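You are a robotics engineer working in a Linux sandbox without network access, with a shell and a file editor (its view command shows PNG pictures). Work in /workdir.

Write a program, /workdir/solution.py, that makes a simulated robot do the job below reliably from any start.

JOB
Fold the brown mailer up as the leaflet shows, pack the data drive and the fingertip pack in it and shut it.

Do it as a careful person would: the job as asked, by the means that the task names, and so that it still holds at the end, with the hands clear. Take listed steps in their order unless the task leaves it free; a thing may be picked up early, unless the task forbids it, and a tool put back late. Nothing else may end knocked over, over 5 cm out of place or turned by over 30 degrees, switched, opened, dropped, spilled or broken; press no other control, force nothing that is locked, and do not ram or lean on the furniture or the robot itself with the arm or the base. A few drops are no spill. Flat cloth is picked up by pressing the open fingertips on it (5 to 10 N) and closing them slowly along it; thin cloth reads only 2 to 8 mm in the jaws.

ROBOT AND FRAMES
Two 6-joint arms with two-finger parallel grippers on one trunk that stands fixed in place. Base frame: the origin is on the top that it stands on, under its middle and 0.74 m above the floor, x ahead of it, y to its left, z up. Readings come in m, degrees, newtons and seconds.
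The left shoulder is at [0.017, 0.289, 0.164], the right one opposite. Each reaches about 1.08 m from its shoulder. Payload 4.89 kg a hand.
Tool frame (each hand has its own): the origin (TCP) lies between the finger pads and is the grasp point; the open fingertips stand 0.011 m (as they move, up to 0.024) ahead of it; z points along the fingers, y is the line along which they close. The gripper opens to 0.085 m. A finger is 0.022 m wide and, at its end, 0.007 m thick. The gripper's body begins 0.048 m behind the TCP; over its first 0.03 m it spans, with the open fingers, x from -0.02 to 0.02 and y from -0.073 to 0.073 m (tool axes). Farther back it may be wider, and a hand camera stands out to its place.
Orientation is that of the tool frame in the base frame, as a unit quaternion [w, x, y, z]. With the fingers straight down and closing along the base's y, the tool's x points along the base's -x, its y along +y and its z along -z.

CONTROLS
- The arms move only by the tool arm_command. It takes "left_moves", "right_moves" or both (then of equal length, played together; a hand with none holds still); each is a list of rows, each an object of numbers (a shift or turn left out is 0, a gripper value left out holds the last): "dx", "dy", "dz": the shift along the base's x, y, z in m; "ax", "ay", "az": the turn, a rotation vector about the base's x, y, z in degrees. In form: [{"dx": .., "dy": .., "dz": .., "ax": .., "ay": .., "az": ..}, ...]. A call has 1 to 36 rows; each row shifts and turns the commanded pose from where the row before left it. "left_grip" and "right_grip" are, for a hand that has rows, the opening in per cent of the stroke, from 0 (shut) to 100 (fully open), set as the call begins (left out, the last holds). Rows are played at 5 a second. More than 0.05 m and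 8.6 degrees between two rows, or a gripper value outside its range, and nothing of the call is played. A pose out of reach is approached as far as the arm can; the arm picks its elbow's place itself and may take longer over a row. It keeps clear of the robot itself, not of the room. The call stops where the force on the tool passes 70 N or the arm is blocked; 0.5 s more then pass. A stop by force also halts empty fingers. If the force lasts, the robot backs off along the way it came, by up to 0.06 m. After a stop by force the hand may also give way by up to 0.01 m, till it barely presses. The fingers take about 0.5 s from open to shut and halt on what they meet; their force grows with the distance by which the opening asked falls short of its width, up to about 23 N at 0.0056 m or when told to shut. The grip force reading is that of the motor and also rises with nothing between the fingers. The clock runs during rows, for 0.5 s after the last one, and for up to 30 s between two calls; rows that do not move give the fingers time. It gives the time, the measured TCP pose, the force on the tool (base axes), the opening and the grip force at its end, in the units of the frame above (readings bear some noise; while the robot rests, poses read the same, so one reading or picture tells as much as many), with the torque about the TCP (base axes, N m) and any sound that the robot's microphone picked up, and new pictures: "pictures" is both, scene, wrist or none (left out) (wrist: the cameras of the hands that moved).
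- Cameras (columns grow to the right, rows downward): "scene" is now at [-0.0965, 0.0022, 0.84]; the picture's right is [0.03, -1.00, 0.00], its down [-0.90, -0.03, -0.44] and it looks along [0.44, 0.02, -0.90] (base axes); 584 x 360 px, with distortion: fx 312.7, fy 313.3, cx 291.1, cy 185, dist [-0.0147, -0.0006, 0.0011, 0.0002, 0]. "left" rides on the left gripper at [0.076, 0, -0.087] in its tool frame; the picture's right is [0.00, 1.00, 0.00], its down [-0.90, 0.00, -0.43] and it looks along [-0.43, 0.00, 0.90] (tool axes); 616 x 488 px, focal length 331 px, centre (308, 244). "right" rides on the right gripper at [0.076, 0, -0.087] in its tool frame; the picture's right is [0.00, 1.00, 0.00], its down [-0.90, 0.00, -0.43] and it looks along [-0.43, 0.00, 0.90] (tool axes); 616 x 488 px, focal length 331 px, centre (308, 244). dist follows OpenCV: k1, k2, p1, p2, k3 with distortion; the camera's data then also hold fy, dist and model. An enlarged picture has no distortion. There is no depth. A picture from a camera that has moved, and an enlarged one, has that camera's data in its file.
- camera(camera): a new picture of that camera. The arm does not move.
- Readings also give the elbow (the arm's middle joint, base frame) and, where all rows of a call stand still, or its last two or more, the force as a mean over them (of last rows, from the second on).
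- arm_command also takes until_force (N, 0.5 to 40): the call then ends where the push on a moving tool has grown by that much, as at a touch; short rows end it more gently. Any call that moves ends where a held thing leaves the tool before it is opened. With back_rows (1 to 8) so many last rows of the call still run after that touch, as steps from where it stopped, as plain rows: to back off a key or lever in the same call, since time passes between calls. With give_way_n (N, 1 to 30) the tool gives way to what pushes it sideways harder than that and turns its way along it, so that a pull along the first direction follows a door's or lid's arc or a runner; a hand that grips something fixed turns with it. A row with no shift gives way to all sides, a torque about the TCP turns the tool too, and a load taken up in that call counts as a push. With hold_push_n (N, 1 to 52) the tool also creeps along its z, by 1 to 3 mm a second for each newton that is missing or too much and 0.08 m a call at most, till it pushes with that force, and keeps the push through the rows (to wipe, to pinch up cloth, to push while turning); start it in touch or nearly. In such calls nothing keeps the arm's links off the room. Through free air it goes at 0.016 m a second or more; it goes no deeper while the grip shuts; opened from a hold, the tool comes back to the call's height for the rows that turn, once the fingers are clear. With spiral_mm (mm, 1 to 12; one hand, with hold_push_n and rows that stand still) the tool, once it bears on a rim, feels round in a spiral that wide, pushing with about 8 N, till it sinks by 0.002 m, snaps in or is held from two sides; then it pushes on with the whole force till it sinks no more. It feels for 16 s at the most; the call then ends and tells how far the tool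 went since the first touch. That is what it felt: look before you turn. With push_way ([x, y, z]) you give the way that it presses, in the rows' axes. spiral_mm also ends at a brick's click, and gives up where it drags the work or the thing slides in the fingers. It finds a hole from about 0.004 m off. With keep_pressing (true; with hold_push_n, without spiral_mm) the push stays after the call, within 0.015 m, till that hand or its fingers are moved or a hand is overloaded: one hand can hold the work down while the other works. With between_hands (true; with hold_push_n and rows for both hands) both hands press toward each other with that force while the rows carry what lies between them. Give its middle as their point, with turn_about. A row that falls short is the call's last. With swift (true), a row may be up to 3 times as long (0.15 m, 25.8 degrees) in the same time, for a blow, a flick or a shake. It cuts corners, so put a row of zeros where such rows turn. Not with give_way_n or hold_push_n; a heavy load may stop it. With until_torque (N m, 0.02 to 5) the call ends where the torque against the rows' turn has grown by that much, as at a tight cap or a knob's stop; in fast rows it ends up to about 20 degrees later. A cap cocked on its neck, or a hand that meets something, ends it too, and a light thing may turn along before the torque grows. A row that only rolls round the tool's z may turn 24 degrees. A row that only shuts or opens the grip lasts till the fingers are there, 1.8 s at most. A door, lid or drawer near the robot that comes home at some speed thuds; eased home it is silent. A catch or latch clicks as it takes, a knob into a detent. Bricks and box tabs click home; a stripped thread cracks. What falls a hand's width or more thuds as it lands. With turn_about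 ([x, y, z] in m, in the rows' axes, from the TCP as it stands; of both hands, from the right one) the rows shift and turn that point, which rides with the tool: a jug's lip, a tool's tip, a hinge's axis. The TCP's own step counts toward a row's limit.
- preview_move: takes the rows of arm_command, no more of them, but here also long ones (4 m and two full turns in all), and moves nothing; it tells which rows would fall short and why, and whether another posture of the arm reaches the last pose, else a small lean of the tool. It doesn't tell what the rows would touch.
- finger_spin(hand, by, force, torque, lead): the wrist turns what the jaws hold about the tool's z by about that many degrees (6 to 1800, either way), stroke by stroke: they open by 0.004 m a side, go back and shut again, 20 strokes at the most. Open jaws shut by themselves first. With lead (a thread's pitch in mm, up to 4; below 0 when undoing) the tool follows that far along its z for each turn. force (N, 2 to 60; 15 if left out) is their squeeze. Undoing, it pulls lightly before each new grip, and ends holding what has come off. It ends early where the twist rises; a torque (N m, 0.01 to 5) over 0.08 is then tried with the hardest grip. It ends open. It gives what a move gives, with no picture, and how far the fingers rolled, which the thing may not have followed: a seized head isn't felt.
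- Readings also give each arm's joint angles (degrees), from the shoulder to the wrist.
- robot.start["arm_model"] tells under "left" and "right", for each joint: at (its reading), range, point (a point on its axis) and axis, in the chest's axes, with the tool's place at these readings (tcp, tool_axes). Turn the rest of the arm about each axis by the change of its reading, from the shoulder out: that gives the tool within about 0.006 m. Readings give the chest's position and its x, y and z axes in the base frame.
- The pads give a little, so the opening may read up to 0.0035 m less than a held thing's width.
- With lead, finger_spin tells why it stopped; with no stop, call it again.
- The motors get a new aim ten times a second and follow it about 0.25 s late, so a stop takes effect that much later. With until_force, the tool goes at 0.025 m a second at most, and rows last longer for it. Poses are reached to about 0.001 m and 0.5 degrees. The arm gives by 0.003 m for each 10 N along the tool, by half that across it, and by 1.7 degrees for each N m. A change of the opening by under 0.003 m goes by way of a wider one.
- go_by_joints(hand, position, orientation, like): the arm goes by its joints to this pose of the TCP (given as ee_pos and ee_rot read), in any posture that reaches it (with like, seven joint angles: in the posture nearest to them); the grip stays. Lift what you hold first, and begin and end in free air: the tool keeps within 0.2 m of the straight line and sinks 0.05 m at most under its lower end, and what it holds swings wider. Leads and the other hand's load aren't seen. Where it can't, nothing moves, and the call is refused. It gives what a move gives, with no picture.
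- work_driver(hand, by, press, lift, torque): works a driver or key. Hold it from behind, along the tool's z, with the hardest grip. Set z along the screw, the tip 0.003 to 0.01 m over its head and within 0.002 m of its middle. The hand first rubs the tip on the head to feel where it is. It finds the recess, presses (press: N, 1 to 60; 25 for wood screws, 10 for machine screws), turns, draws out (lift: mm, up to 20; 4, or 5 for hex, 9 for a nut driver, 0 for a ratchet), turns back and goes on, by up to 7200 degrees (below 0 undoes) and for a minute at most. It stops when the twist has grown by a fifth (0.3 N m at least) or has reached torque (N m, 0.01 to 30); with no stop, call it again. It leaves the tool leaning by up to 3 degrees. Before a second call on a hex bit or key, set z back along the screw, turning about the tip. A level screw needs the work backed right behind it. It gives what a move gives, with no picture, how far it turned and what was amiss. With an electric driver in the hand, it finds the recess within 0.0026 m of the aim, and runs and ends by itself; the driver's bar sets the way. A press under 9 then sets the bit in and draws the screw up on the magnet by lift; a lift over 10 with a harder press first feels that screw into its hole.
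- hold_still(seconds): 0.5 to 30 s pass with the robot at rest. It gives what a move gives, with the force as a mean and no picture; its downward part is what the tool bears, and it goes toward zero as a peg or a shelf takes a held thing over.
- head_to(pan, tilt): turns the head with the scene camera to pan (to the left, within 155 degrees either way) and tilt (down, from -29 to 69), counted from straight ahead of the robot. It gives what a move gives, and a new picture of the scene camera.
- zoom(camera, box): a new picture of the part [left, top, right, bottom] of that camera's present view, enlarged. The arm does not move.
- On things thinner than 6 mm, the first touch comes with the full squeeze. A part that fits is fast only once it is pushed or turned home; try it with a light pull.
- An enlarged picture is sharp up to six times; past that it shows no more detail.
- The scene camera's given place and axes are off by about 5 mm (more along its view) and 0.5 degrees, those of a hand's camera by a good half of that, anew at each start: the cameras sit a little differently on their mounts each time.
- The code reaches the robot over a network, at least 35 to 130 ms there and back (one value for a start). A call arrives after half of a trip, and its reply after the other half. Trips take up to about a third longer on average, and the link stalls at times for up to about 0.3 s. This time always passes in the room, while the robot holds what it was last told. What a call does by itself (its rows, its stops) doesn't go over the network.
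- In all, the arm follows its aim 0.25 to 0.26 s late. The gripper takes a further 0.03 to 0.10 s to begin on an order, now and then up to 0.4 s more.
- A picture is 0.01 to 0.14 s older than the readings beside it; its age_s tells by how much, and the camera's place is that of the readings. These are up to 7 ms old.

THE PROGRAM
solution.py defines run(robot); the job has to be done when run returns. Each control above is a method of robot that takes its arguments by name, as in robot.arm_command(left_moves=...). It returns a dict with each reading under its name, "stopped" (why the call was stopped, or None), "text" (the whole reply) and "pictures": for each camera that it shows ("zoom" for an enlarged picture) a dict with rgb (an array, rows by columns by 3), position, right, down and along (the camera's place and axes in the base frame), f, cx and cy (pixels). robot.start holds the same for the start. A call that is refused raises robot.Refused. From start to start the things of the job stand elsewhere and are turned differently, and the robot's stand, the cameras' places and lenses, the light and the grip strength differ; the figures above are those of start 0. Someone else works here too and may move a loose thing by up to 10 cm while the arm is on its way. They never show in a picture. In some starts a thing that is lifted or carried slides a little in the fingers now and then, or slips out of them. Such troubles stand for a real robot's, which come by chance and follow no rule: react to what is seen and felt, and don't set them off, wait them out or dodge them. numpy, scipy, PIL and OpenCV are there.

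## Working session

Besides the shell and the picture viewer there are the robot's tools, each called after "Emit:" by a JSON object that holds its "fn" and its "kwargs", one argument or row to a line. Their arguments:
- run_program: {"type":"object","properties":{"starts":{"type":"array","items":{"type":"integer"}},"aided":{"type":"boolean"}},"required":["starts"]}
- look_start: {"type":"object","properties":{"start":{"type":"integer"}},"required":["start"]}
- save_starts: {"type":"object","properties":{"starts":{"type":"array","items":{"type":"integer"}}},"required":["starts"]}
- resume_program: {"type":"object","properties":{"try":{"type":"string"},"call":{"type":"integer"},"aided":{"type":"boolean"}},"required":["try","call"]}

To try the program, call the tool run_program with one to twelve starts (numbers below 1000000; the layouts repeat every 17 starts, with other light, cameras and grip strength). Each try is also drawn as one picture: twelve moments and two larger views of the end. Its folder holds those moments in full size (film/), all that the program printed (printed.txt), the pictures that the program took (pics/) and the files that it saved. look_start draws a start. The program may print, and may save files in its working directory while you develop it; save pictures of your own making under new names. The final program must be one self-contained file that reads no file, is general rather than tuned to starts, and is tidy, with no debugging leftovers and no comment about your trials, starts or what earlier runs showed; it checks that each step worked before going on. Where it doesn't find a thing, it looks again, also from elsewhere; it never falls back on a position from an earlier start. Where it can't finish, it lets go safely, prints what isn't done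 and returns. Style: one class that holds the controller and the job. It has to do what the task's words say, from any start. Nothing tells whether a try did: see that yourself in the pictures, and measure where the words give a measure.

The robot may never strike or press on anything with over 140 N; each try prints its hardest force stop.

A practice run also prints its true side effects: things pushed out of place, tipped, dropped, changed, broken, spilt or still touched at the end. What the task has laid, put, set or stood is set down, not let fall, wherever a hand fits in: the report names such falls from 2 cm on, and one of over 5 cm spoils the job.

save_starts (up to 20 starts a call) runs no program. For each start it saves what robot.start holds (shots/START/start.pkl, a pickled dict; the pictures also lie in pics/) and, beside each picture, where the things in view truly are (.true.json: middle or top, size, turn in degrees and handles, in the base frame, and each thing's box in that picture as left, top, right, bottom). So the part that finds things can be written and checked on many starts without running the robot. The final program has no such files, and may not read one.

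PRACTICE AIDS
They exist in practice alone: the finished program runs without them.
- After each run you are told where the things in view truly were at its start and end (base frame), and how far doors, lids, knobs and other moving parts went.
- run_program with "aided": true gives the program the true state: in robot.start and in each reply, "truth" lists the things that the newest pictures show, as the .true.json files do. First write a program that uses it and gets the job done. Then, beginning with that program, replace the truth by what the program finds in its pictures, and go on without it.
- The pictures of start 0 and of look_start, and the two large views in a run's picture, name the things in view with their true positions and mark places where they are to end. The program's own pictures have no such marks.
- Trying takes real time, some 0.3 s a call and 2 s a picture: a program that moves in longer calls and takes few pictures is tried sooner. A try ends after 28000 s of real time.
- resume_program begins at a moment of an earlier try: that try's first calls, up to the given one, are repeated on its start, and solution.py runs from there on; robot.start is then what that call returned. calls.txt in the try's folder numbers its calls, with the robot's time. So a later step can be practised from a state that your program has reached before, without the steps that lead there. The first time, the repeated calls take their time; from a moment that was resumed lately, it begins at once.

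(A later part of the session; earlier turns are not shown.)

```bash
cd /workdir; cat src/10_head.py src/30_arm.py
```

```text
"""Fold a roll-end mailer from its flat blank, pack two things in it and shut it.

Lengths are in mm and angles in degrees; metres appear only at the robot's interface.
The box frame has its origin under the middle of the mailer's floor, u toward the front wall,
v to the left and z up. A side of the box, and a hand, is +1 for left and -1 for right;
an end is +1 for the front wall and -1 for the back wall, which carries the lid.
A pose is a pair (position of the TCP, rotation).
"""
import itertools

import cv2
import numpy as np
from scipy.optimize import least_squares
from scipy.spatial.transform import Rotation as Rot

LEFT, RIGHT = 1, -1
FRONT, BACK = 1, -1
HAND = {LEFT: 'left', RIGHT: 'right'}
UP = np.array([0., 0., 1.])
DOWN = Rot.from_quat([0, 1, 0, 0])

# The blank: thickness, and where its creases lie.
CARD = 3.0
END_CREASE, SIDE_CREASE, EAR_CREASE, WING_CREASE = 66.5, 108.0, 105.2, 97.2
WALL, LID, TUCK, WALL_TOP = 63.2, 130.6, 57.0, 6.7
EAR_END = 167.2

# The things to pack: length, width and height inside any bevel, their colour, and their width in the jaws.
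ITEMS = {'data drive': ((85., 49., 15.), 'dark', 52.), 'fingertip pack': ((75., 48., 20.), 'blue', 48.)}


# ---------------------------------------------------------------- geometry

def vec(*values):
    return np.array(values, float)


def cs(angle):
    return np.cos(np.radians(angle)), np.sin(np.radians(angle))


def wrap(angle, period=360):
    return (angle + period / 2) % period - period / 2


def rx(angle):
    return Rot.from_rotvec([np.radians(angle), 0, 0])


def ry(angle):
    return Rot.from_rotvec([0, np.radians(angle), 0])


def rz(angle):
    return Rot.from_rotvec([0, 0, np.radians(angle)])


def span(start, end, step=7.5):
    """Even steps from start (left out) to end."""
    return np.linspace(start, end, int(abs(end - start) / step) + 2)[1:]


def rectangle(u0, u1, v0, v1):
    return [(u0, v0), (u1, v0), (u1, v1), (u0, v1)]


def blank_panels():
    """Each panel of the flat blank: its parent, a point on its crease, the crease's axis, its outline."""
    lid, tuck = -END_CREASE - WALL, -END_CREASE - WALL - LID
    top = SIDE_CREASE + WALL
    inner = top + WALL_TOP
    panels = {
        'floor': (None, (0, 0), (0, 0), rectangle(-END_CREASE, END_CREASE, -SIDE_CREASE, SIDE_CREASE)),
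        ('wall', FRONT): ('floor', (END_CREASE, 0), (0, -1), rectangle(END_CREASE, 129, -EAR_CREASE, EAR_CREASE)),
        ('wall', BACK): ('floor', (-END_CREASE, 0), (0, 1), rectangle(lid, -END_CREASE, -EAR_CREASE, EAR_CREASE)),
        'lid': (('wall', BACK), (lid, 0), (0, 1), rectangle(tuck, lid, -WING_CREASE, WING_CREASE)),
        'tuck': ('lid', (tuck, 0), (0, 1), [(tuck, -91.3), (tuck, 91.3), (-300, 91.3), (-312, 85), (tuck - TUCK, 72),
                                            (tuck - TUCK, -72), (-312, -85), (-300, -91.3)]),
    }
    for s in (LEFT, RIGHT):
        def add(name, parent, crease, outline):
            panels[name] = (parent, (0, s * crease), (s, 0), [(u, s * v) for u, v in outline])
        for e in (FRONT, BACK):
            add(('ear', e, s), ('wall', e), EAR_CREASE, [(e * u, v) for u, v in (
                (69.5, EAR_CREASE), (127.5, EAR_CREASE), (125.5, 142.5), (112, EAR_END), (69.5, EAR_END))])
        add(('outer', s), 'floor', SIDE_CREASE, rectangle(-68, 68, SIDE_CREASE, top))
        add(('top', s), ('outer', s), top, rectangle(-64, 64, top, inner))
        add(('inner', s), ('top', s), inner, [(-63.5, inner), (63.5, inner), (61, 240.5), (-61, 240.5)])
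        add(('wing', s), 'lid', WING_CREASE, [(-132.5, WING_CREASE), (-141, 117), (-160, 135), (-188, 151),
                                              (-233.5, 151), (-253, WING_CREASE)])
    return panels


def side_angles(side, outer, top, inner):
    return {('outer', side): outer, ('top', side): top, ('inner', side): inner}


def side_doubts(side):
    """A side wall is locked, sprung open after rolling, sprung back after raising, or flat."""
    return [side_angles(side, *angles) for angles in ((90, 88, 92), (51, 32, 68), (51, 20, 30), (48, 0, 0), (0, 0, 0))]


PANELS = blank_panels()
FORMED = {('wall', FRONT): 90, ('wall', BACK): 90, **side_angles(LEFT, 90, 90, 90), **side_angles(RIGHT, 90, 90, 90)}
WALL_DOUBTS = [[{('wall', end): angle} for angle in (0, 15, 30, 45, 60, 72, 82)] for end in (BACK, FRONT)]
LID_DOUBTS = [[{'lid': lid, 'tuck': tuck} for lid, tuck in (
    (0, 0), (3, 58), (20, 60), (30, 60), (38, 60), (45, 60), (52, 60), (72, 100), (80, 96), (89, 91))]]


def mailer_plates(place, fold):
    """The mailer at place (x, y, yaw) with its creases at the angles in fold.

    A plate is (rotation matrix, offset, outline, thickness).
    """
    plates = {}
    for name, (parent, point, axis, outline) in PANELS.items():
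        if parent is None:
            turn, offset = rz(place[2]).as_matrix(), vec(place[0], place[1], 0)
        else:
            crease = vec(*point, CARD / 2)
            bend = cv2.Rodrigues(vec(*axis, 0) * np.radians(fold.get(name, 0)))[0]
            turn, offset = plates[parent][:2]
            turn, offset = turn @ bend, offset + turn @ (crease - bend @ crease)
        plates[name] = (turn, offset, np.array(outline, float), CARD)
    return plates


def item_plates(name, place, z=0.):
    length, width, height = ITEMS[name][0]
    outline = np.array(rectangle(-length / 2, length / 2, -width / 2, width / 2))
    return {name: (rz(place[2]).as_matrix(), vec(place[0], place[1], z), outline, height)}


def plate_corners(plate):
    turn, offset, outline, thickness = plate
    return np.vstack([np.c_[outline, np.full(len(outline), z)] for z in (0, thickness)]) @ turn.T + offset


def plate_distance(plate, points):
    """Distance of each point from a convex plate."""
    turn, offset, outline, thickness = plate
    local = (points - offset) @ turn
    edge = np.roll(outline, -1, 0) - outline
    arm = local[:, None, :2] - outline
    along = np.clip((arm * edge).sum(-1) / (edge * edge).sum(-1), 0, 1)
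    aside = np.linalg.norm(arm - along[..., None] * edge, axis=-1).min(1)
    cross = edge[:, 0] * arm[..., 1] - edge[:, 1] * arm[..., 0]
    aside[(cross >= 0).all(1) | (cross <= 0).all(1)] = 0
    return np.hypot(aside, np.maximum(np.abs(local[:, 2] - thickness / 2) - thickness / 2, 0))


# ---------------------------------------------------------------- arm and gripper

def tip_reach(gap):
    """How far the fingertips stand ahead of the TCP."""
    return float(np.interp(gap, [0, 20, 40, 60, 75, 85], [23.8, 23.8, 22.3, 18.9, 14.6, 11]))


def tip_corners(turn, gap=0):
    return turn.apply([(a * 11, b * (gap / 2 + 7), tip_reach(gap)) for a in (1, -1) for b in (1, -1)])


def with_tip_at(point, turn, gap=0):
    return np.asarray(point, float) - turn.apply(tip_reach(gap) * UP), turn


def touching(point, normal, turn, gap=0):
    """The pose whose fingertips, centred over point, just touch the plane there with this outer normal."""
    corners, normal = tip_corners(turn, gap), np.asarray(normal, float)
    middle = corners.mean(0)
    return np.asarray(point, float) - middle - normal * ((corners - middle) @ normal).min(), turn


def pointing(along, x):
    """The tool's rotation from the way that its fingers point and, roughly, its x axis."""
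    along, x = np.asarray(along, float) / np.linalg.norm(along), np.asarray(x, float)
    x = x - along * (x @ along)
    x /= np.linalg.norm(x)
    return Rot.from_matrix(np.c_[x, np.cross(along, x), along])


def leaning(hand, forward=0, outward=0, yaw=90):
    """Fingers down, wrist leant forward and outward; the camera is behind at yaw 0 and outside at 90."""
    return ry(forward) * rx(-hand * outward) * rz(-hand * yaw) * DOWN


def shifted(pose, *shift):
    return pose[0] + vec(*shift), pose[1]


def withdrawn(pose, distance):
    return pose[0] - pose[1].apply(distance * UP), pose[1]


def hinged(pose, point, turn):
    return point + turn.apply(pose[0] - point), turn * pose[1]


def line(start, end, step=40, count=None):
    twist = (end[1] * start[1].inv()).as_rotvec()
    count = count or int(max(np.linalg.norm(end[0] - start[0]) / step, np.degrees(np.linalg.norm(twist)) / 7.5)) + 1
    return [(start[0] + (end[0] - start[0]) * f, Rot.from_rotvec(twist * f) * start[1])
            for f in np.arange(1, count + 1) / count]


def wrist_frame(hand, pose):
    """Shoulder, wrist, and the arm's plane (ahead, aside, down the wrist's link) for a pose in the base frame."""
    along = pose[1].apply(UP)
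    shoulder, wrist = vec(60, 420 * hand, 164), pose[0] - 242 * along
    x, y, _ = wrist - shoulder
    pan = np.arctan2(y, x) + hand * np.arcsin(134 / max(np.hypot(x, y), 134))
    ahead, aside = vec(np.cos(pan), np.sin(pan), 0), hand * vec(np.sin(pan), -np.cos(pan), 0)
    pitch = np.arctan2(-along @ ahead, -along[2])
    return shoulder, wrist, ahead, aside, ahead * np.cos(pitch) - UP * np.sin(pitch)


def wrist_roll(hand, pose):
    """The last joint's angle, about the tool's z."""
    link, (x, _, along) = wrist_frame(hand, pose)[-1], pose[1].as_matrix().T
    return np.degrees(np.arctan2(np.cross(x, link) @ along, -link @ x))


def swing(hand, start, end, count=None):
    """A straight path in the base frame that turns the tool the way that keeps its last joint in range."""
    a, b = start[1].apply(UP), end[1].apply(UP)
    tilt = np.cross(a, b)
    tilt *= np.arctan2(np.linalg.norm(tilt), a @ b) / (np.linalg.norm(tilt) + 1e-9)
    first, last = wrist_roll(hand, start), wrist_roll(hand, end)
    turning = np.degrees(np.linalg.norm(tilt)) + abs(last - first)
    count = count or int(max(np.linalg.norm(end[0] - start[0]) / 40, turning / 7)) + 1
    path = []
    for f in np.arange(1, count + 1) / count:
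        position, turn = start[0] + (end[0] - start[0]) * f, Rot.from_rotvec(tilt * f) * start[1]
        path.append((position, turn * rz(first + (last - first) * f - wrist_roll(hand, (position, turn)))))
    return path


def arm_model(hand, pose, gap):
    """Whether the joints reach a pose in the base frame, and the spheres (x, y, z, radius) that then cover
    the upper arm, the lower arm, the gripper and its fingers."""
    shoulder, wrist, ahead, aside, link = wrist_frame(hand, pose)
    along = pose[1].apply(UP)
    cuff = wrist - 100 * link - 134 * aside
    out = cuff - shoulder
    bend = np.arccos(np.clip((out @ out - 425 ** 2 - 392 ** 2) / (2 * 425 * 392), -1, 1))
    lift = np.arctan2(out @ ahead, out[2]) - np.arctan2(392 * np.sin(bend), 425 + 392 * np.cos(bend))
    nod = np.degrees(lift + bend - np.arctan2(-link[2], link @ ahead))
    reached = (np.hypot(*(wrist - shoulder)[:2]) > 150 and 15 < np.degrees(bend) < 156 and -60 < nod < 265
               and abs(along @ aside) < 0.97 and abs(wrist_roll(hand, pose)) < 170)
    upper = ahead * np.sin(lift) + UP * np.cos(lift)
    elbow = shoulder + 425 * upper

    def on_tool(*point):
        return pose[0] + turn @ point

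    tip, half, turn = tip_reach(gap), gap / 2, pose[1].as_matrix()
    upper_arm = rods((shoulder - 140 * UP, shoulder + 20 * UP, 66, 4),
                     (shoulder + 38 * aside, shoulder + 158 * aside, 60, 4),
                     (shoulder + 138 * aside, elbow + 138 * aside, 52, 10),
                     (elbow + 27 * aside, elbow + 147 * aside, 55, 3))
    lower_arm = rods((elbow, cuff, 40, 11), (cuff - 13 * aside, cuff + 127 * aside, 40, 5),
                     (wrist - 110 * link, wrist + 10 * link, 40, 4))
    gripper = rods((wrist - 20 * along, on_tool(0, 0, -105), 40, 6), (on_tool(0, -50, -75), on_tool(0, 50, -75), 20, 5),
                   (on_tool(80, 0, -98), on_tool(45, 0, -112), 21, 2), (on_tool(-42, 0, -92), on_tool(-42, 0, -110), 20, 2))
    fingers = rods(*[(on_tool(0, s * (half + 3), tip - 10), on_tool(0, s * (half + 22), tip - 55), 11, 6) for s in (1, -1)])
    return reached, (upper_arm, lower_arm, gripper, fingers)


def rods(*rods):
    """Rows of spheres, each row given by its two ends, the radius and their number."""
    return np.array([(*(a + (b - a) * i / (count - 1)), radius) for a, b, radius, count in rods for i in range(count)])


def sphere_gap(some, others):
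    return (np.linalg.norm(some[:, None, :3] - others[:, :3], axis=-1) - some[:, 3:] - others[:, 3]).min()


MAST = rods((0 * UP, 20 * UP, 50, 2), (60 * UP, 780 * UP, 42, 19))


def clearance(hand, pose, gap, other, plates, edge, load=None):
    """The least room (mm) that an arm has beyond its margins; below 0 where the pose won't do.

    other are the spheres of the other arm, edge is the table's, load a carried thing's spheres in the tool frame.
    """
    reached, (upper, lower, body, fingers) = arm_model(hand, pose, gap)
    if not reached:
        return -100
    if load is not None:
        fingers = np.vstack([fingers, np.c_[pose[0] + pose[1].apply(load[:, :3]), load[:, 3]]])
    arm = np.vstack([upper[4:], lower, body])

    def above_table(spheres):
        return (np.hypot(np.maximum(spheres[:, 0] - edge, 0), np.maximum(spheres[:, 2], 0)) - spheres[:, 3]).min()

    room = min(sphere_gap(np.vstack([lower[11:], body]), upper[:-3]) - 18, sphere_gap(fingers, upper) - 10,
               sphere_gap(arm, MAST) - 5, sphere_gap(fingers, MAST) - 3, above_table(arm) - 8,
               3 * (above_table(fingers) + 6), sphere_gap(np.vstack([arm, fingers]), other) - 22)
    for plate in plates:
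        if room > -20:
            room = min(room, (plate_distance(plate, arm[:, :3]) - arm[:, 3]).min() - 4,
                       (plate_distance(plate, fingers[:, :3]) - fingers[:, 3]).min())
    return room


def path_clearance(hand, path, *surroundings):
    room = np.inf
    for pose in path[::-1]:
        room = min(room, clearance(hand, pose, *surroundings))
        if room < 0:
            break
    return room


def route(hand, start, end, *surroundings):
    """A free path in the base frame: straight, or by a point further up or out. None if there is none.

    From a start that is itself too near something, the path may not come any nearer.
    """
    least = min(clearance(hand, start, *surroundings) - 3, 0)
    direct = swing(hand, start, end)
    middle = swing(hand, start, end, 2)[0]
    detours = [[shifted(start, x, 0, z)] for x, z in ((0, 70), (70, 30))]
    detours += [[shifted(middle, x, hand * y, z)] for x, y, z in ((60, 0, 40), (130, 0, 60), (60, 0, 160), (200, 60, 160))]
    detours += [[shifted(start, x, 0, z), shifted(end, x, 0, z)] for x, z in ((0, 120), (100, 100), (60, 220))]
    for stops in [[]] + detours:
        stops = [start, *stops, end]
        path = direct if len(stops) == 2 else [pose for a, b in zip(stops, stops[1:]) for pose in swing(hand, a, b)]
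        if all(clearance(hand, pose, *surroundings) >= (least if i < 4 else 0) for i, pose in enumerate(path)):
            return path
    return None


def parked(hand):
    """Out of the way, with the hand's camera on the mailer."""
    return vec(430, 320 * hand, 260), leaning(hand, 12, 22)


def overview(hand, x, y, lean, yaw):
    return vec(x, y * hand, 285), leaning(hand, lean, 0, yaw)


def rows_between(start, end):
    turn = np.degrees((end[1] * start[1].inv()).magnitude())
    return int(max(np.linalg.norm(end[0] - start[0]) / 48, turn / 8.4)) + 1


def as_rows(poses):
    steps = [np.r_[(b[0] - a[0]) / 1000, np.degrees((b[1] * a[1].inv()).as_rotvec())] for a, b in zip(poses, poses[1:])]
    return [dict(zip(('dx', 'dy', 'dz', 'ax', 'ay', 'az'), step.tolist())) for step in steps]


def nearest_on(poses, pose):
    """The row of a path, and the pose within it, that are nearest to a pose."""
    fine = [(row, between) for row, (a, b) in enumerate(zip(poses, poses[1:])) for between in [a] + line(a, b, 0.3)]
    return min(fine, key=lambda entry: np.linalg.norm(entry[1][0] - pose[0]))
```

```bash
cd /workdir; cat src/50_control.py
```

```text
# ---------------------------------------------------------------- the controller and the job

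class MailerJob:
    """A step that goes wrong raises RuntimeError; the hands are then cleared and the step begins anew."""

    def __init__(self, robot):
        self.robot = robot
        self.reply = robot.start
        self.aim = {hand: self.measured(hand) for hand in HAND}
        self.gap = {hand: self.opening(hand) for hand in HAND}
        self.clicks = 0
        self.white = {}
        self.camera_error = {camera: np.zeros(6) for camera in ('scene', 'left', 'right')}
        self.scene = None
        self.edge = None
        self.place = vec(280, 0, 0)
        self.fold = {('outer', LEFT): 0, ('outer', RIGHT): 0}
        self.seen = {}
        self.first_side = LEFT
        self.items = {}
        self.packed = set()

    # ------------------------------------------------------------ moving

    def call(self, control, **arguments):
        self.reply = getattr(self.robot, control)(**arguments)
        self.clicks += self.reply['text'].count('click')

    def measured(self, hand):
        w, x, y, z = self.reply[HAND[hand] + '_ee_rot']
        return np.array(self.reply[HAND[hand] + '_ee_pos']) * 1000, Rot.from_quat([x, y, z, w])

    def opening(self, hand):
        return self.reply[HAND[hand] + '_finger_gap'] * 1000

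    def force(self, hand):
        return np.array(self.reply[HAND[hand] + '_force'])

    def wait(self, seconds):
        self.call('hold_still', seconds=seconds)

    def play(self, paths, gap=None, rest=0, carrying=False, **options):
        """Take hands along paths in the base frame, in step. Tells whether until_force ended the move."""
        length = max(len(path) for path in paths.values()) + rest
        steps = [dict(self.aim)]
        for i in range(length):
            goals = {hand: path[min(i, len(path) - 1)] for hand, path in paths.items()}
            count = max(rows_between(steps[-1][hand], goal) for hand, goal in goals.items())
            parts = [line(steps[-1][hand], goal, count=count) for hand, goal in goals.items()]
            steps += [dict(zip(goals, poses)) for poses in zip(*parts)]
        steps = steps[1:]
        grips = {}
        if gap is not None:
            self.gap.update(dict.fromkeys(paths, gap))
            grips = {HAND[hand] + '_grip': min(gap / 0.85, 100) for hand in paths}
        while steps:
            batch, steps = steps[:36], steps[36:]
            routes = {hand: [self.aim[hand]] + [step[hand] for step in batch] for hand in paths}
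            moves = {HAND[hand] + '_moves': as_rows(route) for hand, route in routes.items()}
            self.call('arm_command', **moves, **grips, **options)
            self.aim.update(batch[-1])
            grips = {}
            stop = self.reply['stopped']
            lag = max(np.linalg.norm(self.measured(hand)[0] - self.aim[hand][0]) for hand in paths)
            if not stop and lag < 25 and 'out of reach' not in self.reply['text']:
                continue
            for hand, route in routes.items():
                row, self.aim[hand] = nearest_on(route, self.measured(hand))
                if "lies on the row's line" not in self.reply['text']:
                    self.aim[hand] = self.measured(hand)
            if stop and 'as was asked' in stop:
                return True
            if not stop or 'left the tool' not in stop or carrying:
                raise RuntimeError(stop or 'a pose is out of reach')
            return self.play({hand: [step[hand] for step in batch[row:] + steps] for hand in paths}, **options)
        return False

    def follow(self, hand, poses, **options):
        """Along poses in the box frame."""
        return self.play({hand: [to_base(self.place, pose) for pose in poses]}, **options)

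    def sweep(self, hand, pose_at, start, end, step, **options):
        return self.follow(hand, [pose_at(angle) for angle in span(start, end, step)], **options)

    def reach(self, hand, pose, step=40, count=None, **options):
        """Straight to a pose in the box frame."""
        return self.play({hand: line(self.aim[hand], to_base(self.place, pose), step, count)}, **options)

    def reach_both(self, goals, step=40, **options):
        """Both hands straight to poses in the base frame."""
        count = max(len(line(self.aim[hand], goal, step)) for hand, goal in goals.items())
        self.play({hand: line(self.aim[hand], goal, count=count) for hand, goal in goals.items()}, **options)

    def swing_both(self, goals, **options):
        count = max(len(swing(hand, self.aim[hand], goal)) for hand, goal in goals.items())
        self.play({hand: swing(hand, self.aim[hand], goal, count) for hand, goal in goals.items()}, **options)

    def swing_to(self, hand, pose, **options):
        """Through free air to a pose in the box frame."""
        self.play({hand: swing(hand, self.aim[hand], to_base(self.place, pose))}, **options)

    def shift(self, hand, u, v, z, **options):
        return self.reach(hand, shifted(to_box(self.place, self.aim[hand]), u, v, z), **options)

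    def withdraw(self, hand, distance, **options):
        self.play({hand: line(self.aim[hand], withdrawn(self.aim[hand], distance))}, **options)

    def grip(self, hand, gap, rest=0):
        self.play({hand: [self.aim[hand]] * 3}, gap, rest)

    def let_go(self, hand, distance=80):
        self.grip(hand, max(self.gap[hand], 50))
        self.withdraw(hand, distance)

    def check_pinch(self, hand):
        if not 1 < self.opening(hand) < 6:
            raise RuntimeError(f'the {HAND[hand]} hand has no hold of the card')

    def carry(self, hands, goal):
        """Slide the mailer, which these hands hold, to the place goal."""
        goal = np.array(goal, float)
        count = int(np.linalg.norm(goal[:2] - self.place[:2]) / 12 + abs(goal[2] - self.place[2]) / 4) + 2
        self.play({hand: [to_base(place, to_box(self.place, self.aim[hand]))
                          for place in np.linspace(self.place, goal, count)[1:]] for hand in hands}, rest=1)
        self.place = goal
        for hand in hands:
            self.check_pinch(hand)

    # ------------------------------------------------------------ finding ways

    def spheres(self, hand, pose=None):
        return np.vstack(arm_model(hand, pose or self.aim[hand], self.gap[hand])[1])

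    def obstacles(self, mailer=None, besides=None):
        """The standing panels of the mailer (as it is, unless given) and the things that lie about."""
        plates = [plate for name, plate in (mailer or mailer_plates(self.place, self.fold)).items()
                  if name[0] not in ('ear', 'top', 'inner') and plate_corners(plate)[:, 2].max() > 10]
        return plates + [item_plates(name, place)[name] for name, place in self.items.items()
                         if name != besides and name not in self.packed]

    def travel(self, hand, goal, gap=None):
        """Round whatever is in the way to a pose in the base frame."""
        path = route(hand, self.aim[hand], goal, 85, self.spheres(-hand), self.obstacles(), self.edge)
        if path is None:
            raise RuntimeError(f'the {HAND[hand]} arm finds no free way')
        self.play({hand: path}, gap)

    def park(self, hand):
        self.travel(hand, parked(hand), gap=85)
        if np.linalg.norm(self.measured(hand)[0] - self.aim[hand][0]) > 3:
            self.aim[hand] = self.measured(hand)

    def clear_hands(self):
        """Let go of the card, back out along the fingers and park."""
        busy = [hand for hand in HAND if np.linalg.norm(self.aim[hand][0] - parked(hand)[0]) > 10]
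        busy.sort(key=lambda hand: 1 < self.opening(hand) < 6)
        for hand in busy:
            try:
                if self.opening(hand) > 1:
                    self.grip(hand, min(self.opening(hand) + 25, 85))
                if self.aim[hand][0][2] < 250:
                    self.withdraw(hand, 70)
            except RuntimeError:
                self.shift(hand, 0, 0, 30)
        for hand in sorted(busy, key=lambda hand: -hand * self.aim[hand][0][1]):
            self.park(hand)

    # ------------------------------------------------------------ looking

    def make_view(self, camera, picture):
        rgb = picture['rgb'].astype(np.float32)
        if camera not in self.white:
            pixels = rgb[::4, ::4].reshape(-1, 3)
            self.white[camera] = np.median(pixels[pixels.min(1) >= np.percentile(pixels.min(1), 80)], 0)
        dist = picture.get('dist')
        view = corrected(dict(camera=camera, position=np.array(picture['position']) * 1000,
                              axes=np.c_[picture['right'], picture['down'], picture['along']],
                              focal=vec(picture['f'], picture.get('fy', picture['f'])),
                              centre=vec(picture['cx'], picture['cy']) - 0.5,
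                              dist=np.zeros(5) if dist is None else dist, rgb=rgb / self.white[camera]),
                         self.camera_error[camera])
        view['clear'] = clear_of(view, np.vstack([MAST[:4]] + [self.spheres(hand) for hand in HAND]))
        return view

    def view(self, camera):
        return self.make_view(camera, self.robot.camera(camera=camera)['pictures'][camera])

    def zoom(self, points, margin):
        """The scene camera's enlarged view of points, with a margin in mm."""
        pixels, scale = project(self.scene, points)
        size = vec(*self.scene['rgb'].shape[1::-1])
        low, high = pixels.min(0) - margin / scale.mean(), pixels.max(0) + margin / scale.mean()
        half = size / 2 * np.clip(((high - low) / size).max(), 0.17, 0.95)
        middle = np.clip((low + high) / 2, half, size - half)
        box = [int(value) for value in (*(middle - half), *(middle + half))]
        return self.make_view('scene', self.robot.zoom(camera='scene', box=box)['pictures']['zoom'])

    def fit_mailer(self, views, place):
        """The mailer's place and crease angles that suit the views, and the share of its outline found."""
        creases = list(self.fold)
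        values, share = fit_outline(lambda x: (views, mailer_plates(x[:3], dict(zip(creases, x[3:])))),
                                    [*place, *self.fold.values()], [20, 20, 8] + [3] * len(creases), 'brown', (14, 6, 3))
        return values[:3], dict(zip(creases, values[3:])), share

    def look(self, hands=(), doubts=()):
        """Find the mailer's place anew, and tell how far that is from the old one.

        Each doubt lists other angles that some creases may have; those that the pictures bear out go into fold.
        """
        before = self.place
        corners = np.vstack([plate_corners(plate) for plate in mailer_plates(self.place, self.fold).values()])
        hand_views = [self.view(HAND[hand]) for hand in hands]
        for margin in (30, 160):
            views = [self.zoom(corners, margin)] + hand_views
            self.place, self.seen, share = self.fit_mailer(views, before)
            if share < 0.6:
                shifts = np.arange(-150, 151, 10)
                found, _ = search_place(views[:1], mailer_probes(views[0], before, self.fold), before[0] + shifts,
                                        before[1] + shifts, before[2] + np.arange(-44, 45, 4))
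                self.place, self.seen, share = max((self.place, self.seen, share), self.fit_mailer(views, found),
                                                   key=lambda fit: fit[2])
            for others in doubts:
                fits = [overlap(views, mailer_plates(self.place, {**self.seen, **other}), 'brown') for other in others]
                if max(fits) > overlap(views, mailer_plates(self.place, self.seen), 'brown') + 3:
                    self.fold.update(others[int(np.argmax(fits))])
                    self.place, self.seen, share = self.fit_mailer(views, self.place)
            if share > 0.45:
                return np.linalg.norm(self.place[:2] - before[:2]) + 3 * abs(self.place[2] - before[2])
        self.place = before
        raise RuntimeError('the mailer is not seen')

    def survey(self):
        """Find the blank, the table's edge and the things; the blank's outline also trues up the cameras."""
        self.call('head_to', pan=0, tilt=66)
        self.camera_error = dict.fromkeys(self.camera_error, np.zeros(6))
        views = []
        for vantage in ((380, 150, 22, 0), (440, 300, 0, 90)):
            self.swing_both({hand: overview(hand, *vantage) for hand in HAND}, gap=85, rest=2)
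            views += [self.view(HAND[hand]) for hand in HAND]
        self.scene = self.make_view('scene', self.robot.camera(camera='scene')['pictures']['scene'])
        views.append(self.zoom(np.array([(x, y, 0.) for x in (-40, 470) for y in (-420, 420)]), 0))
        found, _ = search_place(views[-1:], mailer_probes(views[-1], self.place, {}), np.arange(60, 450, 10),
                                np.arange(-320, 321, 10), np.arange(-180, 180, 4))
        cameras = list(self.camera_error)

        def model(values):
            errors = dict(zip(cameras, values[3:].reshape(3, 6)))
            return [corrected(view, errors[view['camera']]) for view in views], mailer_plates(values[:3], {})

        spread = [50, 50, 20, 4, 4, 8, 0.5, 0.5, 0.5] + [3, 3, 4, 0.3, 0.3, 0.3] * 2
        values, share = fit_outline(model, np.r_[found, np.zeros(18)], spread, 'brown', (30, 18, 8, 3, 3))
        if share < 0.7:
            raise RuntimeError('the flat blank is not seen')
        views = model(values)[0]
        self.place, self.camera_error = values[:3], dict(zip(cameras, values[3:].reshape(3, 6)))
        self.edge = table_edge(views[-1])
        for name in ITEMS:
            self.spot_item(name, views)
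        self.swing_both({hand: parked(hand) for hand in HAND})
        for name in ITEMS:
            if name not in self.items:
                self.find_item(name)

    def spot_item(self, name, views, near=None, least=0.7):
        """Look for a thing in views, near a place or anywhere on the table; tell whether it is there."""
        if near is None:
            xs, ys = np.arange(-50, self.edge, 6), np.arange(-660, 661, 6)
        else:
            xs, ys = (middle + np.arange(-130, 131, 4) for middle in near[:2])
        results = [search_place([view], item_probes(name), xs, ys, np.arange(-90, 90, 10)) for view in views]
        place, score = max(results, key=lambda result: result[1])
        if score < least:
            return False
        views = [view for view, result in zip(views, results)
                 if result[1] > score - 0.15 and np.linalg.norm(result[0][:2] - place[:2]) < 15]
        self.items[name] = fit_outline(lambda x: (views, item_plates(name, x)), place, [10, 10, 10], ITEMS[name][1],
                                       (6, 3))[0]
        return True

    def find_item(self, name):
        """Look for a thing where it was, then all over the table from one vantage after the other."""
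        last = self.items.get(name)
        if last is not None and self.spot_item(name, [self.zoom(vec(*last[:2], 0)[None], 130)], last, 0.8):
            return
        side = LEFT if last is None or last[1] > 0 else RIGHT
        for vantage in ((400, 200, 22, 0), (420, 400, 20, 110), (440, 60, 5, 0), (360, 330, 35, 0), (440, 520, 20, 0)):
            for hand in (side, -side):
                self.travel(hand, overview(hand, *vantage), gap=85)
                half = np.array([(x, hand * y, 0.) for x in (-40, self.edge) for y in (-50, 600)])
                found = self.spot_item(name, [self.view(HAND[hand]), self.zoom(half, 0)])
                self.park(hand)
                if found:
                    return
        raise RuntimeError(f'the {name} is not seen')
```

```bash
cd /workdir; cat src/60_job.py
```

```text
    # ------------------------------------------------------------ moving the things

    def plan_transfer(self, name, start, goals, mailer=None):
        """A way to take a thing from start to one of the goals (place, height of the surface, height to travel at).

        The grasp leans along the thing's length, alike at both ends so that the thing is set down flat.
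        Only on the way to a spot on the table may the jaws come at it askew, and turn it as they shut.
        """
        width = ITEMS[name][2]
        plates = self.obstacles(mailer, besides=name)
        into_box = goals[0][1] > 0
        leans = ((25, 0), (20, 0), (30, 0), (15, 0), (35, -8), (40, -16), (40, 0), (45, -24)) if into_box else (
            (25, 0), (10, 0), (35, 0), (45, 0), (55, 0))
        twists = (0,) if into_box else (0, 12, -12, 24, -24)
        own = LEFT if start[1] > 0 else RIGHT
        for least, twist, hand in itertools.product((8, 0), twists, (own, -own)):
            asides = [(vec(x, -hand * y, z), parked(-hand)[1]) for x, y, z in (
                (430, 320, 260), (540, 450, 330), (380, 600, 330), (600, 200, 400))]
            others = [self.spheres(-hand, pose) for pose in asides]
            for (lean, offset), spin, flip in itertools.product(leans, (180, 0), (0, 180)):
                taken = vec(*start[:2], start[2] + flip + twist)
                pick = item_grasp(taken, 2, lean, spin, offset)
                if not arm_model(hand, pick, 80)[0]:
                    continue
                load = rods(*[(*to_base(taken, (vec([-35, y, 10], [35, y, 10]), Rot.identity()))[0], 12, 4) for y in (-16, 16)])
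                load[:, :3] = pick[1].inv().apply(load[:, :3] - pick[0])
                for aside, other in zip(asides, others):
                    around = other, plates, self.edge
                    if path_clearance(hand, [shifted(pick, 0, 0, z) for z in (85, 40, 0)], 80, *around) < least:
                        continue
                    for place, surface, height in goals:
                        put = item_grasp(place, surface + 2, lean, spin, offset)
                        if path_clearance(hand, [shifted(put, 0, 0, z) for z in (85, 50, 25, 0)], width + 8, *around) < least / 2:
                            continue
                        carry = route(hand, shifted(pick, 0, 0, height), shifted(put, 0, 0, height - surface), width, *around, load)
                        if (carry and all(pose[0][0] < max(self.edge - 15, pick[0][0]) for pose in carry)
                                and route(hand, parked(hand), shifted(pick, 0, 0, 70), 85, *around)):
                            return dict(hand=hand, aside=aside, turn=flip + twist, grasp=(lean, spin, offset),
                                        carry=carry, height=height, put=put, goal=place)
        return None

    def transfer(self, name, plan):
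        hand, width, planned = plan['hand'], ITEMS[name][2], self.items[name]

        def grasp(z):
            turned = planned[2] + wrap(self.items[name][2] - planned[2], 180) + plan['turn']
            return item_grasp(vec(*self.items[name][:2], turned), z, *plan['grasp'])

        self.travel(-hand, plan['aside'])
        self.travel(hand, grasp(72), gap=85)
        there = self.spot_item(name, [self.view(HAND[hand]), self.zoom(vec(*planned[:2], 0)[None], 130)], planned, 0.45)
        moved = self.items[name] - planned
        if not there or np.linalg.norm(moved[:2]) > 20 or abs(wrap(moved[2], 180)) > 12:
            raise RuntimeError(f'the {name} is not where it was')
        self.play({hand: [grasp(z) for z in (72, 50, 30)]}, gap=80)
        self.play({hand: line(self.aim[hand], grasp(2), 5)}, until_force=8)
        pick = self.aim[hand]
        self.grip(hand, 0, rest=1)

        def check_hold():
            if not width - 8 < self.opening(hand) < width + 22:
                raise RuntimeError(f'the {name} is not in the jaws')

        def lower(pose):
            self.play({hand: line(self.aim[hand], shifted(pose, 0, 0, -3), 10)}, until_force=5, carrying=True)
            return self.aim[hand][0][2] - pose[0][2]

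        check_hold()
        lift = [shifted(pick, 0, 0, z) for z in span(0, plan['height'], 15)]
        self.play({hand: lift}, carrying=True)
        check_hold()
        self.play({hand: plan['carry']}, carrying=True)
        check_hold()
        caught = lower(plan['put']) > 28
        if caught:
            self.play({hand: plan['carry'][::-1] + lift[-1:]}, carrying=True)
            lower(pick)
        else:
            self.items[name] = plan['goal']
        self.grip(hand, self.opening(hand) + 10)
        self.play({hand: [shifted(self.aim[hand], 0, 0, z) for z in (5, 15, 30, 55, 85)]})
        if caught:
            raise RuntimeError(f'the {name} caught on something on its way down')

    def relocate(self, name):
        """Set a thing down at a spot that is clear of the blank's sweep and easy to pick from."""
        start = self.items[name]
        side = LEFT if start[1] > 0 else RIGHT
        spots = [vec(x, side * y, yaw) for y in (405, 370) for x in (min(self.edge - 62, 300), 265) for yaw in (0, -side * 25)]
        others = [place for other, place in self.items.items() if other != name]
        spots = [spot for spot in spots if all(np.linalg.norm(spot[:2] - place[:2]) > 100 for place in others)]
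        plan = spots and self.plan_transfer(name, start, [(spot, 0, 20) for spot in spots])
        if not plan:
            raise RuntimeError(f'no hand can take the {name} where it lies')
        self.transfer(name, plan)
        self.clear_hands()
        self.find_item(name)

    def plan_packing(self, name, place, fold):
        """The way into the free half of the box that stands at place."""
        sides = [LEFT, RIGHT] if self.items[name][1] > 0 else [RIGHT, LEFT]
        for other in self.packed:
            sides = [-np.sign(to_box(place, (vec(*self.items[other][:2], 0), DOWN))[0][1])]
        goals = [(vec(*to_base(place, (vec(-4, side * 35, 0), DOWN))[0][:2], place[2]), CARD, 85) for side in sides]
        return self.plan_transfer(name, self.items[name], goals, mailer_plates(place, fold))

    def look_inside(self, name):
        """Tell whether a thing lies in the box."""
        hand = max(HAND, key=lambda hand: np.linalg.norm(self.aim[hand][0] - parked(hand)[0]) - self.aim[hand][0][2])
        self.park(-hand)
        self.travel(hand, overview(hand, self.place[0] + 120, hand * self.place[1] + 20, 22, 0), gap=85)
        last, view = self.items[name], self.view(HAND[hand])
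        self.park(hand)
        if self.spot_item(name, [view], self.place, 0.45):
            u, v, _ = to_box(self.place, (vec(*self.items[name][:2], 0), DOWN))[0]
            if abs(u) < 48 and abs(v) < 84:
                self.packed.add(name)
                return True
        self.items[name] = last
        return False

    def pack(self, name, again):
        self.look(HAND)
        if again and self.look_inside(name):
            return
        self.find_item(name)
        plan = self.plan_packing(name, self.place, self.fold)
        if not plan:
            self.relocate(name)
            plan = self.plan_packing(name, self.place, self.fold)
        if not plan:
            raise RuntimeError(f'no way is found to take the {name} into the box')
        self.transfer(name, plan)
        if not self.look_inside(name):
            raise RuntimeError(f'the {name} is not seen in the box')

    # ------------------------------------------------------------ the flat blank and its end walls

    def corner_fingers(self, side, place, room, heights):
        """A finger of each hand at opposite corners of the blank, in the base frame.

        It is lower where the card sags over the table's edge, and leans more where it is near its own shoulder.
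        """
        goals = {}
        for hand in HAND:
            corner = to_base(place, (vec(-hand * side * 76, hand * 180, 0), DOWN))[0]
            sag = np.clip((corner[0] - self.edge - 20) / 4, 0, 5)
            lean = np.interp(np.hypot(corner[0] - 60, corner[1] - 420 * hand), [170, 270], [30, 10])
            goals[hand] = to_base(place, corner_finger(hand, side, room, heights[hand] - sag, lean))
        return goals

    def plan_turn(self):
        """Which side's ears to hang over the table's edge, the blank's place then, and the things in its way."""
        plans = []
        for side, offset in itertools.product((LEFT, RIGHT), (90, 60, 30, 0)):
            goal = vec(self.edge - 63, -side * offset, -90 * side)
            if not all(arm_model(-end * side, to_base(goal, ear_pinch(end, side, angle, away)), 30)[0]
                       for end in (FRONT, BACK) for angle, away in ((0, 60), (30, 70), (45, 0), (90, 0), (135, 0))):
                continue
            room, gaps = 20, dict.fromkeys(self.items, 25)
            for place in np.linspace(self.place, goal, 12):
                fingers = self.corner_fingers(side, place, 6, dict.fromkeys(HAND, 5))
                room = min(room, *(clearance(hand, fingers[hand], 0, self.spheres(-hand, fingers[-hand]), [], self.edge)
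                                   for hand in HAND))
                for name, lies in self.items.items():
                    rim = rz(lies[2]).apply(ring(*ITEMS[name][0][:2], 2)) + vec(*lies[:2], 0)
                    gaps[name] = min(gaps[name], *(plate_distance(plate, rim).min()
                                                   for plate in mailer_plates(place, {}).values()))
            in_way = [name for name, gap in gaps.items() if gap < 4]
            score = room + 20 * min(room, 0) + sum(gaps.values()) / 4 - 25 * len(in_way) - abs(goal[2] - self.place[2]) / 8
            plans.append((score, side, goal, in_way))
        return max(plans, key=lambda plan: plan[0])[1:]

    def turn_blank(self):
        """Slide the blank, caged between two fingers, until the ears of one side hang over the table's edge."""
        side, goal, in_way = self.plan_turn()
        self.first_side = side
        if np.linalg.norm(goal[:2] - self.place[:2]) < 10 and abs(goal[2] - self.place[2]) < 4:
            return goal
        box = self.packing_place()
        for name in ITEMS:
            if name in in_way or not self.plan_packing(name, box, FORMED):
                self.find_item(name)
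                self.relocate(name)
                if self.look(HAND) > 15:
                    raise RuntimeError('the blank has been moved')

        def fingers_to(room, z, **options):
            self.reach_both(self.corner_fingers(side, self.place, room, dict.fromkeys(HAND, z)), **options)

        self.swing_both(self.corner_fingers(side, self.place, 12, dict.fromkeys(HAND, 80)), gap=0)
        if self.look(HAND) > 15:
            raise RuntimeError('the blank has been moved')
        fingers_to(12, 6)
        fingers_to(12, -2, step=3, rest=1)
        fingers_to(1.5, -0.3, step=3, rest=1)
        calls = int((np.linalg.norm(goal[:2] - self.place[:2]) / 8 + abs(goal[2] - self.place[2]) / 2.4) / 8) + 1
        heights = dict.fromkeys(HAND, -0.3)
        for places in np.linspace(self.place, goal, 8 * calls + 1)[1:].reshape(calls, 8, 3):
            steps = [self.corner_fingers(side, place, 1.5, heights) for place in places]
            self.play({hand: [step[hand] for step in steps] for hand in HAND})
            self.place = places[-1]
            for hand in HAND:
                position, push = self.measured(hand)[0], self.force(hand)[2]
                if position[0] < self.edge:
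                    above = position[2] - self.aim[hand][0][2] + heights[hand] + 0.3
                    change = max(push - 2, 0) / 2.7 if push > 1.5 else -above
                    heights[hand] = np.clip(heights[hand] + 0.7 * change, -2.5, 1.5)
        fingers_to(6, 4)
        fingers_to(10, 120)
        return goal

    def fold_end_walls(self, again):
        """Pinch an ear of each end wall and fold the wall far over, so that it springs back to upright."""
        self.look(HAND, WALL_DOUBTS if again else ())
        flat = not any(self.fold.get(('wall', end)) for end in (FRONT, BACK))
        goal = self.turn_blank() if flat else self.place
        side = self.first_side
        hands = {BACK: side, FRONT: -side}
        self.swing_both({hand: to_base(self.place, (vec(end * 150, side * 200, 180), pointing((0, -0.4 * side, -1), (end, 0, 0))))
                         for end, hand in hands.items()})
        self.look()
        if np.linalg.norm(goal[:2] - self.place[:2]) > 14 or abs(goal[2] - self.place[2]) > 5:
            raise RuntimeError('the blank is not at the edge of the table')
        angles = {end: self.fold.get(('wall', end), 0) for end in hands}

        def pinches(least, away):
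            return {hand: to_base(self.place, ear_pinch(end, side, max(angles[end], least), away)) for end, hand in hands.items()}

        def fold(end, angle):
            self.sweep(hands[end], lambda a: ear_pinch(end, side, a), angles[end], angle, 6, rest=1)
            angles[end] = self.fold['wall', end] = angle
            self.check_pinch(hands[end])

        self.reach_both(pinches(30, 70), gap=30)
        self.reach_both(pinches(0, 60))
        self.reach_both(pinches(0, 0), step=15, rest=1)
        self.reach_both(pinches(0, 0), gap=0, rest=2)
        for hand in HAND:
            self.check_pinch(hand)
        for end, seconds, after in ((FRONT, 6, 40), (BACK, 5, 76)):
            fold(end, 135)
            self.wait(seconds)
            fold(end, after)
        self.carry(HAND, (self.edge - 73, np.clip(goal[1], -30, 30), -90 * side))
        self.let_go(side, 70)
        self.overfold_back_wall(side)
        fold(FRONT, 75)
        self.let_go(-side, 70)
        self.fold.update({('wall', FRONT): 80, ('wall', BACK): 82, 'lid': 0})
        self.look(doubts=WALL_DOUBTS)
        if self.fold['wall', FRONT] < 60 or self.fold['wall', BACK] < 70:
            raise RuntimeError('the end walls do not stand')

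    def overfold_back_wall(self, hand):
        """The lid's weight pulls the back wall down, so it is pushed further over than a pinch can take it."""
        start = back_wall_push(hand, 68, 12)
        self.swing_to(hand, shifted(start, -30, hand * 150, 30), gap=0)
        self.reach(hand, start)
        self.sweep(hand, lambda a: back_wall_push(hand, a), 68, 158, 5, rest=1)
        self.wait(8)
        self.sweep(hand, lambda a: back_wall_push(hand, a), 158, 78, 5)
        self.shift(hand, -20, hand * 190, 60)

    # ------------------------------------------------------------ the side walls

    def packing_place(self):
        return vec(min(self.edge - 70, 285), 0, 0)

    def hold_front_wall(self, hand):
        angle = self.fold['wall', FRONT]
        self.shift(hand, 0, 0, 50)
        self.swing_to(hand, front_wall_pinch(hand, angle, 80), gap=60)
        if self.look() > 15:
            raise RuntimeError('the mailer has been moved')
        self.reach(hand, front_wall_pinch(hand, angle))
        self.grip(hand, 0)
        self.sweep(hand, lambda a: front_wall_pinch(hand, a), angle, 89, 7.5, rest=1)
        self.fold['wall', FRONT] = 89
        self.check_pinch(hand)

    def fold_ear(self, end, side):
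        wall, start = self.fold['wall', end], -25 if end == BACK else -5
        first = ear_push(end, side, start, wall, 8)
        self.swing_to(side, shifted(first, 0, side * 80, 60), gap=0)
        self.reach(side, first)
        self.sweep(side, lambda a: ear_push(end, side, a, wall), start, 153, 7, rest=1)
        self.wait(6)
        self.sweep(side, lambda a: ear_push(end, side, a, wall), 153, 65, 10)
        self.shift(side, 0, side * 50, 50)
        self.fold['ear', end, side] = 89

    def right_back_wall(self, side):
        """Push the lid's wing forward, so that the back ear lies low enough for the side wall to roll over it."""
        def at(u, up=0):
            return touching((u, side * 122, 145 + up), (-1, 0, 0), leaning(side, 0, 10))

        self.swing_to(side, shifted(at(-110, 60), 0, side * 70, 0), gap=0)
        self.reach(side, at(-135, 40))
        self.reach(side, at(-130))
        self.reach(side, at(-56), step=12, rest=3)
        self.reach(side, at(-95), step=4)
        self.shift(side, 0, side * 80, 0)
        self.fold['wall', BACK] = 86

    def roll_side(self, side):
        """Raise the outer wall from below, then roll the inner wall over the ears between the closing fingers."""
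        self.swing_to(side, (vec(30, side * 290, 60), from_side(side, 70)), gap=0)
        self.reach(side, (vec(30, side * 285, -50), from_side(side, 100)))
        self.reach(side, side_wall_push(side, 0, 25))
        self.sweep(side, lambda a: side_wall_push(side, a), 0, 90, 6, rest=1)
        self.wait(3)
        self.shift(side, 0, 0, 15, count=2, gap=50)
        self.reach(side, side_roll(side, 0, 80), count=5, gap=80, rest=1)
        self.fold.update(side_angles(side, 90, 88, 92))
        for gap, start, end in ((80, 0, 90), (55, 90, 122), (38, 122, 146), (27, 146, 160), (18, 160, 170)):
            self.sweep(side, lambda bend: side_roll(side, bend, gap), start, end, 7, gap=gap, rest=1)
        self.reach(side, with_tip_at((0, side * 104.3, 20), from_side(side, 0, 20)), count=4, gap=0, rest=3)
        self.grip(side, 8, rest=2)
        self.grip(side, 12)
        self.grip(side, 40)
        self.withdraw(side, 90)

    def seat_tabs(self, side):
        """Press on the wall's top until its tabs are home in their slots."""
        def at(u, z):
            return touching((u, side * 101, z), UP, from_side(side, 0, 15))

        self.reach(side, at(-15, 80), gap=0)
        self.reach(side, at(-15, 57), step=3, rest=3)
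        self.reach(side, at(-15, 66), step=4)
        self.reach(side, at(-15, 117))
        self.shift(side, 30, side * 60, 80)

    def side_locked(self, side):
        self.look(doubts=[side_doubts(side)])
        return self.fold['outer', side] > 80

    def close_side(self, side, again):
        """One hand holds the box by its front wall and turns this side to the table's edge; the other folds."""
        holder = -side
        if again:
            self.look(HAND, [side_doubts(side)])
        self.hold_front_wall(holder)
        if self.fold['outer', side] < 80:
            self.carry([holder], (self.edge - 83, 0, -50 * side))
            self.look()
            for _ in range(2):
                for end in (BACK, FRONT):
                    if self.fold.get(('ear', end, side), 0) < 60:
                        self.fold_ear(end, side)
                self.look(doubts=[[{('ear', end, side): angle} for angle in (0, 35)] for end in (BACK, FRONT)])
            if min(self.fold['ear', end, side] for end in (BACK, FRONT)) < 60:
                raise RuntimeError('an ear is not folded in')
            for attempt in range(3):
                if attempt or again or side == self.first_side:
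                    self.right_back_wall(side)
                self.roll_side(side)
                if self.side_locked(side):
                    self.seat_tabs(side)
                    if self.side_locked(side):
                        break
            else:
                raise RuntimeError('the side wall springs open again')
            self.fold['wall', BACK] = 89
            self.park(side)
        self.carry([holder], (self.edge - 83, 30 * side, 0) if side == self.first_side else self.packing_place())
        self.let_go(holder)
        self.park(holder)
        self.look(HAND)

    # ------------------------------------------------------------ the lid

    def hold_tuck(self, hand, depth):
        pinch = tuck_pinch(hand, depth)
        self.swing_to(hand, withdrawn(pinch, depth + 30), gap=80)
        if self.look() > 15:
            raise RuntimeError('the mailer has been moved')
        self.reach(hand, pinch)
        self.grip(hand, 0, rest=1)
        self.check_pinch(hand)

    def fold_wing(self, side, again):
        """One hand holds the lid by its tuck flap; the other folds the wing far over, so that it stays square."""
        self.look(HAND)
        self.hold_tuck(-side, 66)
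        start = wing_push(side, -5, 12)
        self.swing_to(side, shifted(start, 30, side * 20, 110), gap=0)
        self.reach(side, shifted(start, 0, 0, 70))
        self.reach(side, start)
        self.sweep(side, lambda a: wing_push(side, a), -5, 160, 8, rest=1)
        self.wait(6)
        self.sweep(side, lambda a: wing_push(side, a), 160, 70, 12)
        self.shift(side, 20, side * 20, 90)
        self.fold['wing', side] = 92
        self.park(side)
        self.let_go(-side, 90)
        self.park(-side)
        self.look(HAND, [[{('wing', side): angle} for angle in (0, 30, 55)]])
        if self.fold['wing', side] < 80:
            raise RuntimeError('the wing is not folded in')

    def crease_tuck(self, hand):
        """Fold the tuck flap only to square: its spring against the front wall is what holds the lid shut."""
        self.hold_tuck(hand, 38)
        self.sweep(hand, lambda a: tuck_pinch(hand, 38, min(a, 18), max(a - 18, 0.3 * a)), 0, 122, 6, rest=1)
        self.wait(4)
        self.sweep(hand, lambda a: tuck_pinch(hand, 38, 6 + (a - 56) / 4, a), 104, 56, 6)
        self.let_go(hand, 60)
        self.fold.update(lid=3, tuck=58)

    def shut_lid(self, again):
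        """One hand steers the tuck flap in behind the front wall while the other backs the box."""
        pusher, backer = RIGHT, LEFT
        if again:
            self.look(HAND, LID_DOUBTS)
        if self.fold.get('tuck', 0) < 40:
            self.crease_tuck(pusher)
            self.look([backer], LID_DOUBTS)
            if self.fold['tuck'] < 40:
                raise RuntimeError('the tuck flap is not folded')
        if self.fold['lid'] < 68:
            self.tuck_in(pusher, backer)
        else:
            self.swing_to(pusher, shifted(lid_press(pusher, 70, 70), 0, 0, 40), gap=70)
        self.sweep(pusher, lambda a: lid_press(pusher, a, 70), 73, 91, 1.5, rest=1)
        self.wait(8)
        self.fold.update(lid=89, tuck=91)
        self.shift(pusher, 0, 0, 8, step=4)
        self.shift(pusher, 0, 0, 72)
        self.park(pusher)
        self.wait(5)
        self.look(HAND, LID_DOUBTS)
        if self.fold['lid'] < 85:
            raise RuntimeError('the lid does not stay shut')

    def tuck_in(self, pusher, backer):
        lid, tuck = self.fold['lid'], self.fold['tuck']
        if lid < 15:
            lids, tucks = [6, 20, 35, 55, 66, 73], [56, 76, 92, 110, 115, 112]
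        else:
            lids, tucks = [lid + 2, max(55, lid + 8), 66, 73], [tuck - 2, 110, 115, 112]

        def push(angle, away=0):
            return tuck_push(pusher, angle, np.interp(angle, lids, tucks), 42, away)

        def push_on(start, end):
            self.sweep(pusher, push, start, end, 1.5 if lid < 15 else 0.5, rest=1)
            self.fold.update(lid=end - 4, tuck=np.interp(end, lids, tucks))

        self.swing_to(pusher, shifted(push(lids[0], 40), 50, 0, 30), gap=42)
        self.reach(pusher, push(lids[0], 25))
        self.reach(pusher, push(lids[0]))
        backed = max(33, lids[0])
        push_on(lids[0], backed)
        stop = touching((-68, backer * 25, 45), (-1, 0, 0), leaning(backer, -4, 14), 85)
        self.swing_to(backer, shifted(stop, -15, backer * 70, 190), gap=85)
        self.reach(backer, shifted(stop, -12, backer * 15, 80))
        self.reach(backer, shifted(stop, -12, 0, 0))
        self.reach(backer, stop, step=4)
        pressed = max(52, lids[1] - 3)
        push_on(backed, pressed)
        lag = {hand: rz(-self.place[2]).apply(self.measured(hand)[0] - self.aim[hand][0])[0] for hand in HAND}
        self.place = self.place + vec(*cs(self.place[2]), 0) * (lag[backer] - lag[pusher] - 1.5)
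        push_on(pressed, 74)
        self.reach(pusher, lid_press(pusher, 73, 70), count=3, gap=70, rest=1)
        self.reach(backer, shifted(stop, -12, 0, 0))
        self.reach(backer, shifted(stop, -12, backer * 40, 190))
        self.park(backer)

    # ------------------------------------------------------------ the whole job

    def steps(self):
        """What is to be done, the method that does it (told whether it is a repeat), and how often it may be tried."""
        return [
            ('finding the blank and the things', lambda again: self.survey(), 3),
            ('folding the front and back walls', self.fold_end_walls, 5),
            ('closing the first side wall', lambda again: self.close_side(self.first_side, again), 3),
            ('closing the second side wall', lambda again: self.close_side(-self.first_side, again), 3),
            *[(f'packing the {name}', lambda again, name=name: self.pack(name, again), 6) for name in ITEMS],
            *[(f'folding the {HAND[side]} wing', lambda again, side=side: self.fold_wing(side, again), 3) for side in HAND],
            ('shutting the lid', self.shut_lid, 4),
        ]

    def attempt(self, title, step, tries):
        for number in range(tries):
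            try:
                if number:
                    self.clear_hands()
                step(number > 0)
                return True
            except (RuntimeError, self.robot.Refused) as setback:
                print(f'While {title}: {setback}')
        return False

    def run(self):
        steps = self.steps()
        for number, (title, step, tries) in enumerate(steps):
            if not self.attempt(title, step, tries):
                self.attempt('letting go', lambda again: self.clear_hands(), 1)
                print('Not done:', ', '.join(title for title, _, _ in steps[number:]))
                return
        print('The mailer is folded, packed and shut.')


def run(robot):
    MailerJob(robot).run()
```

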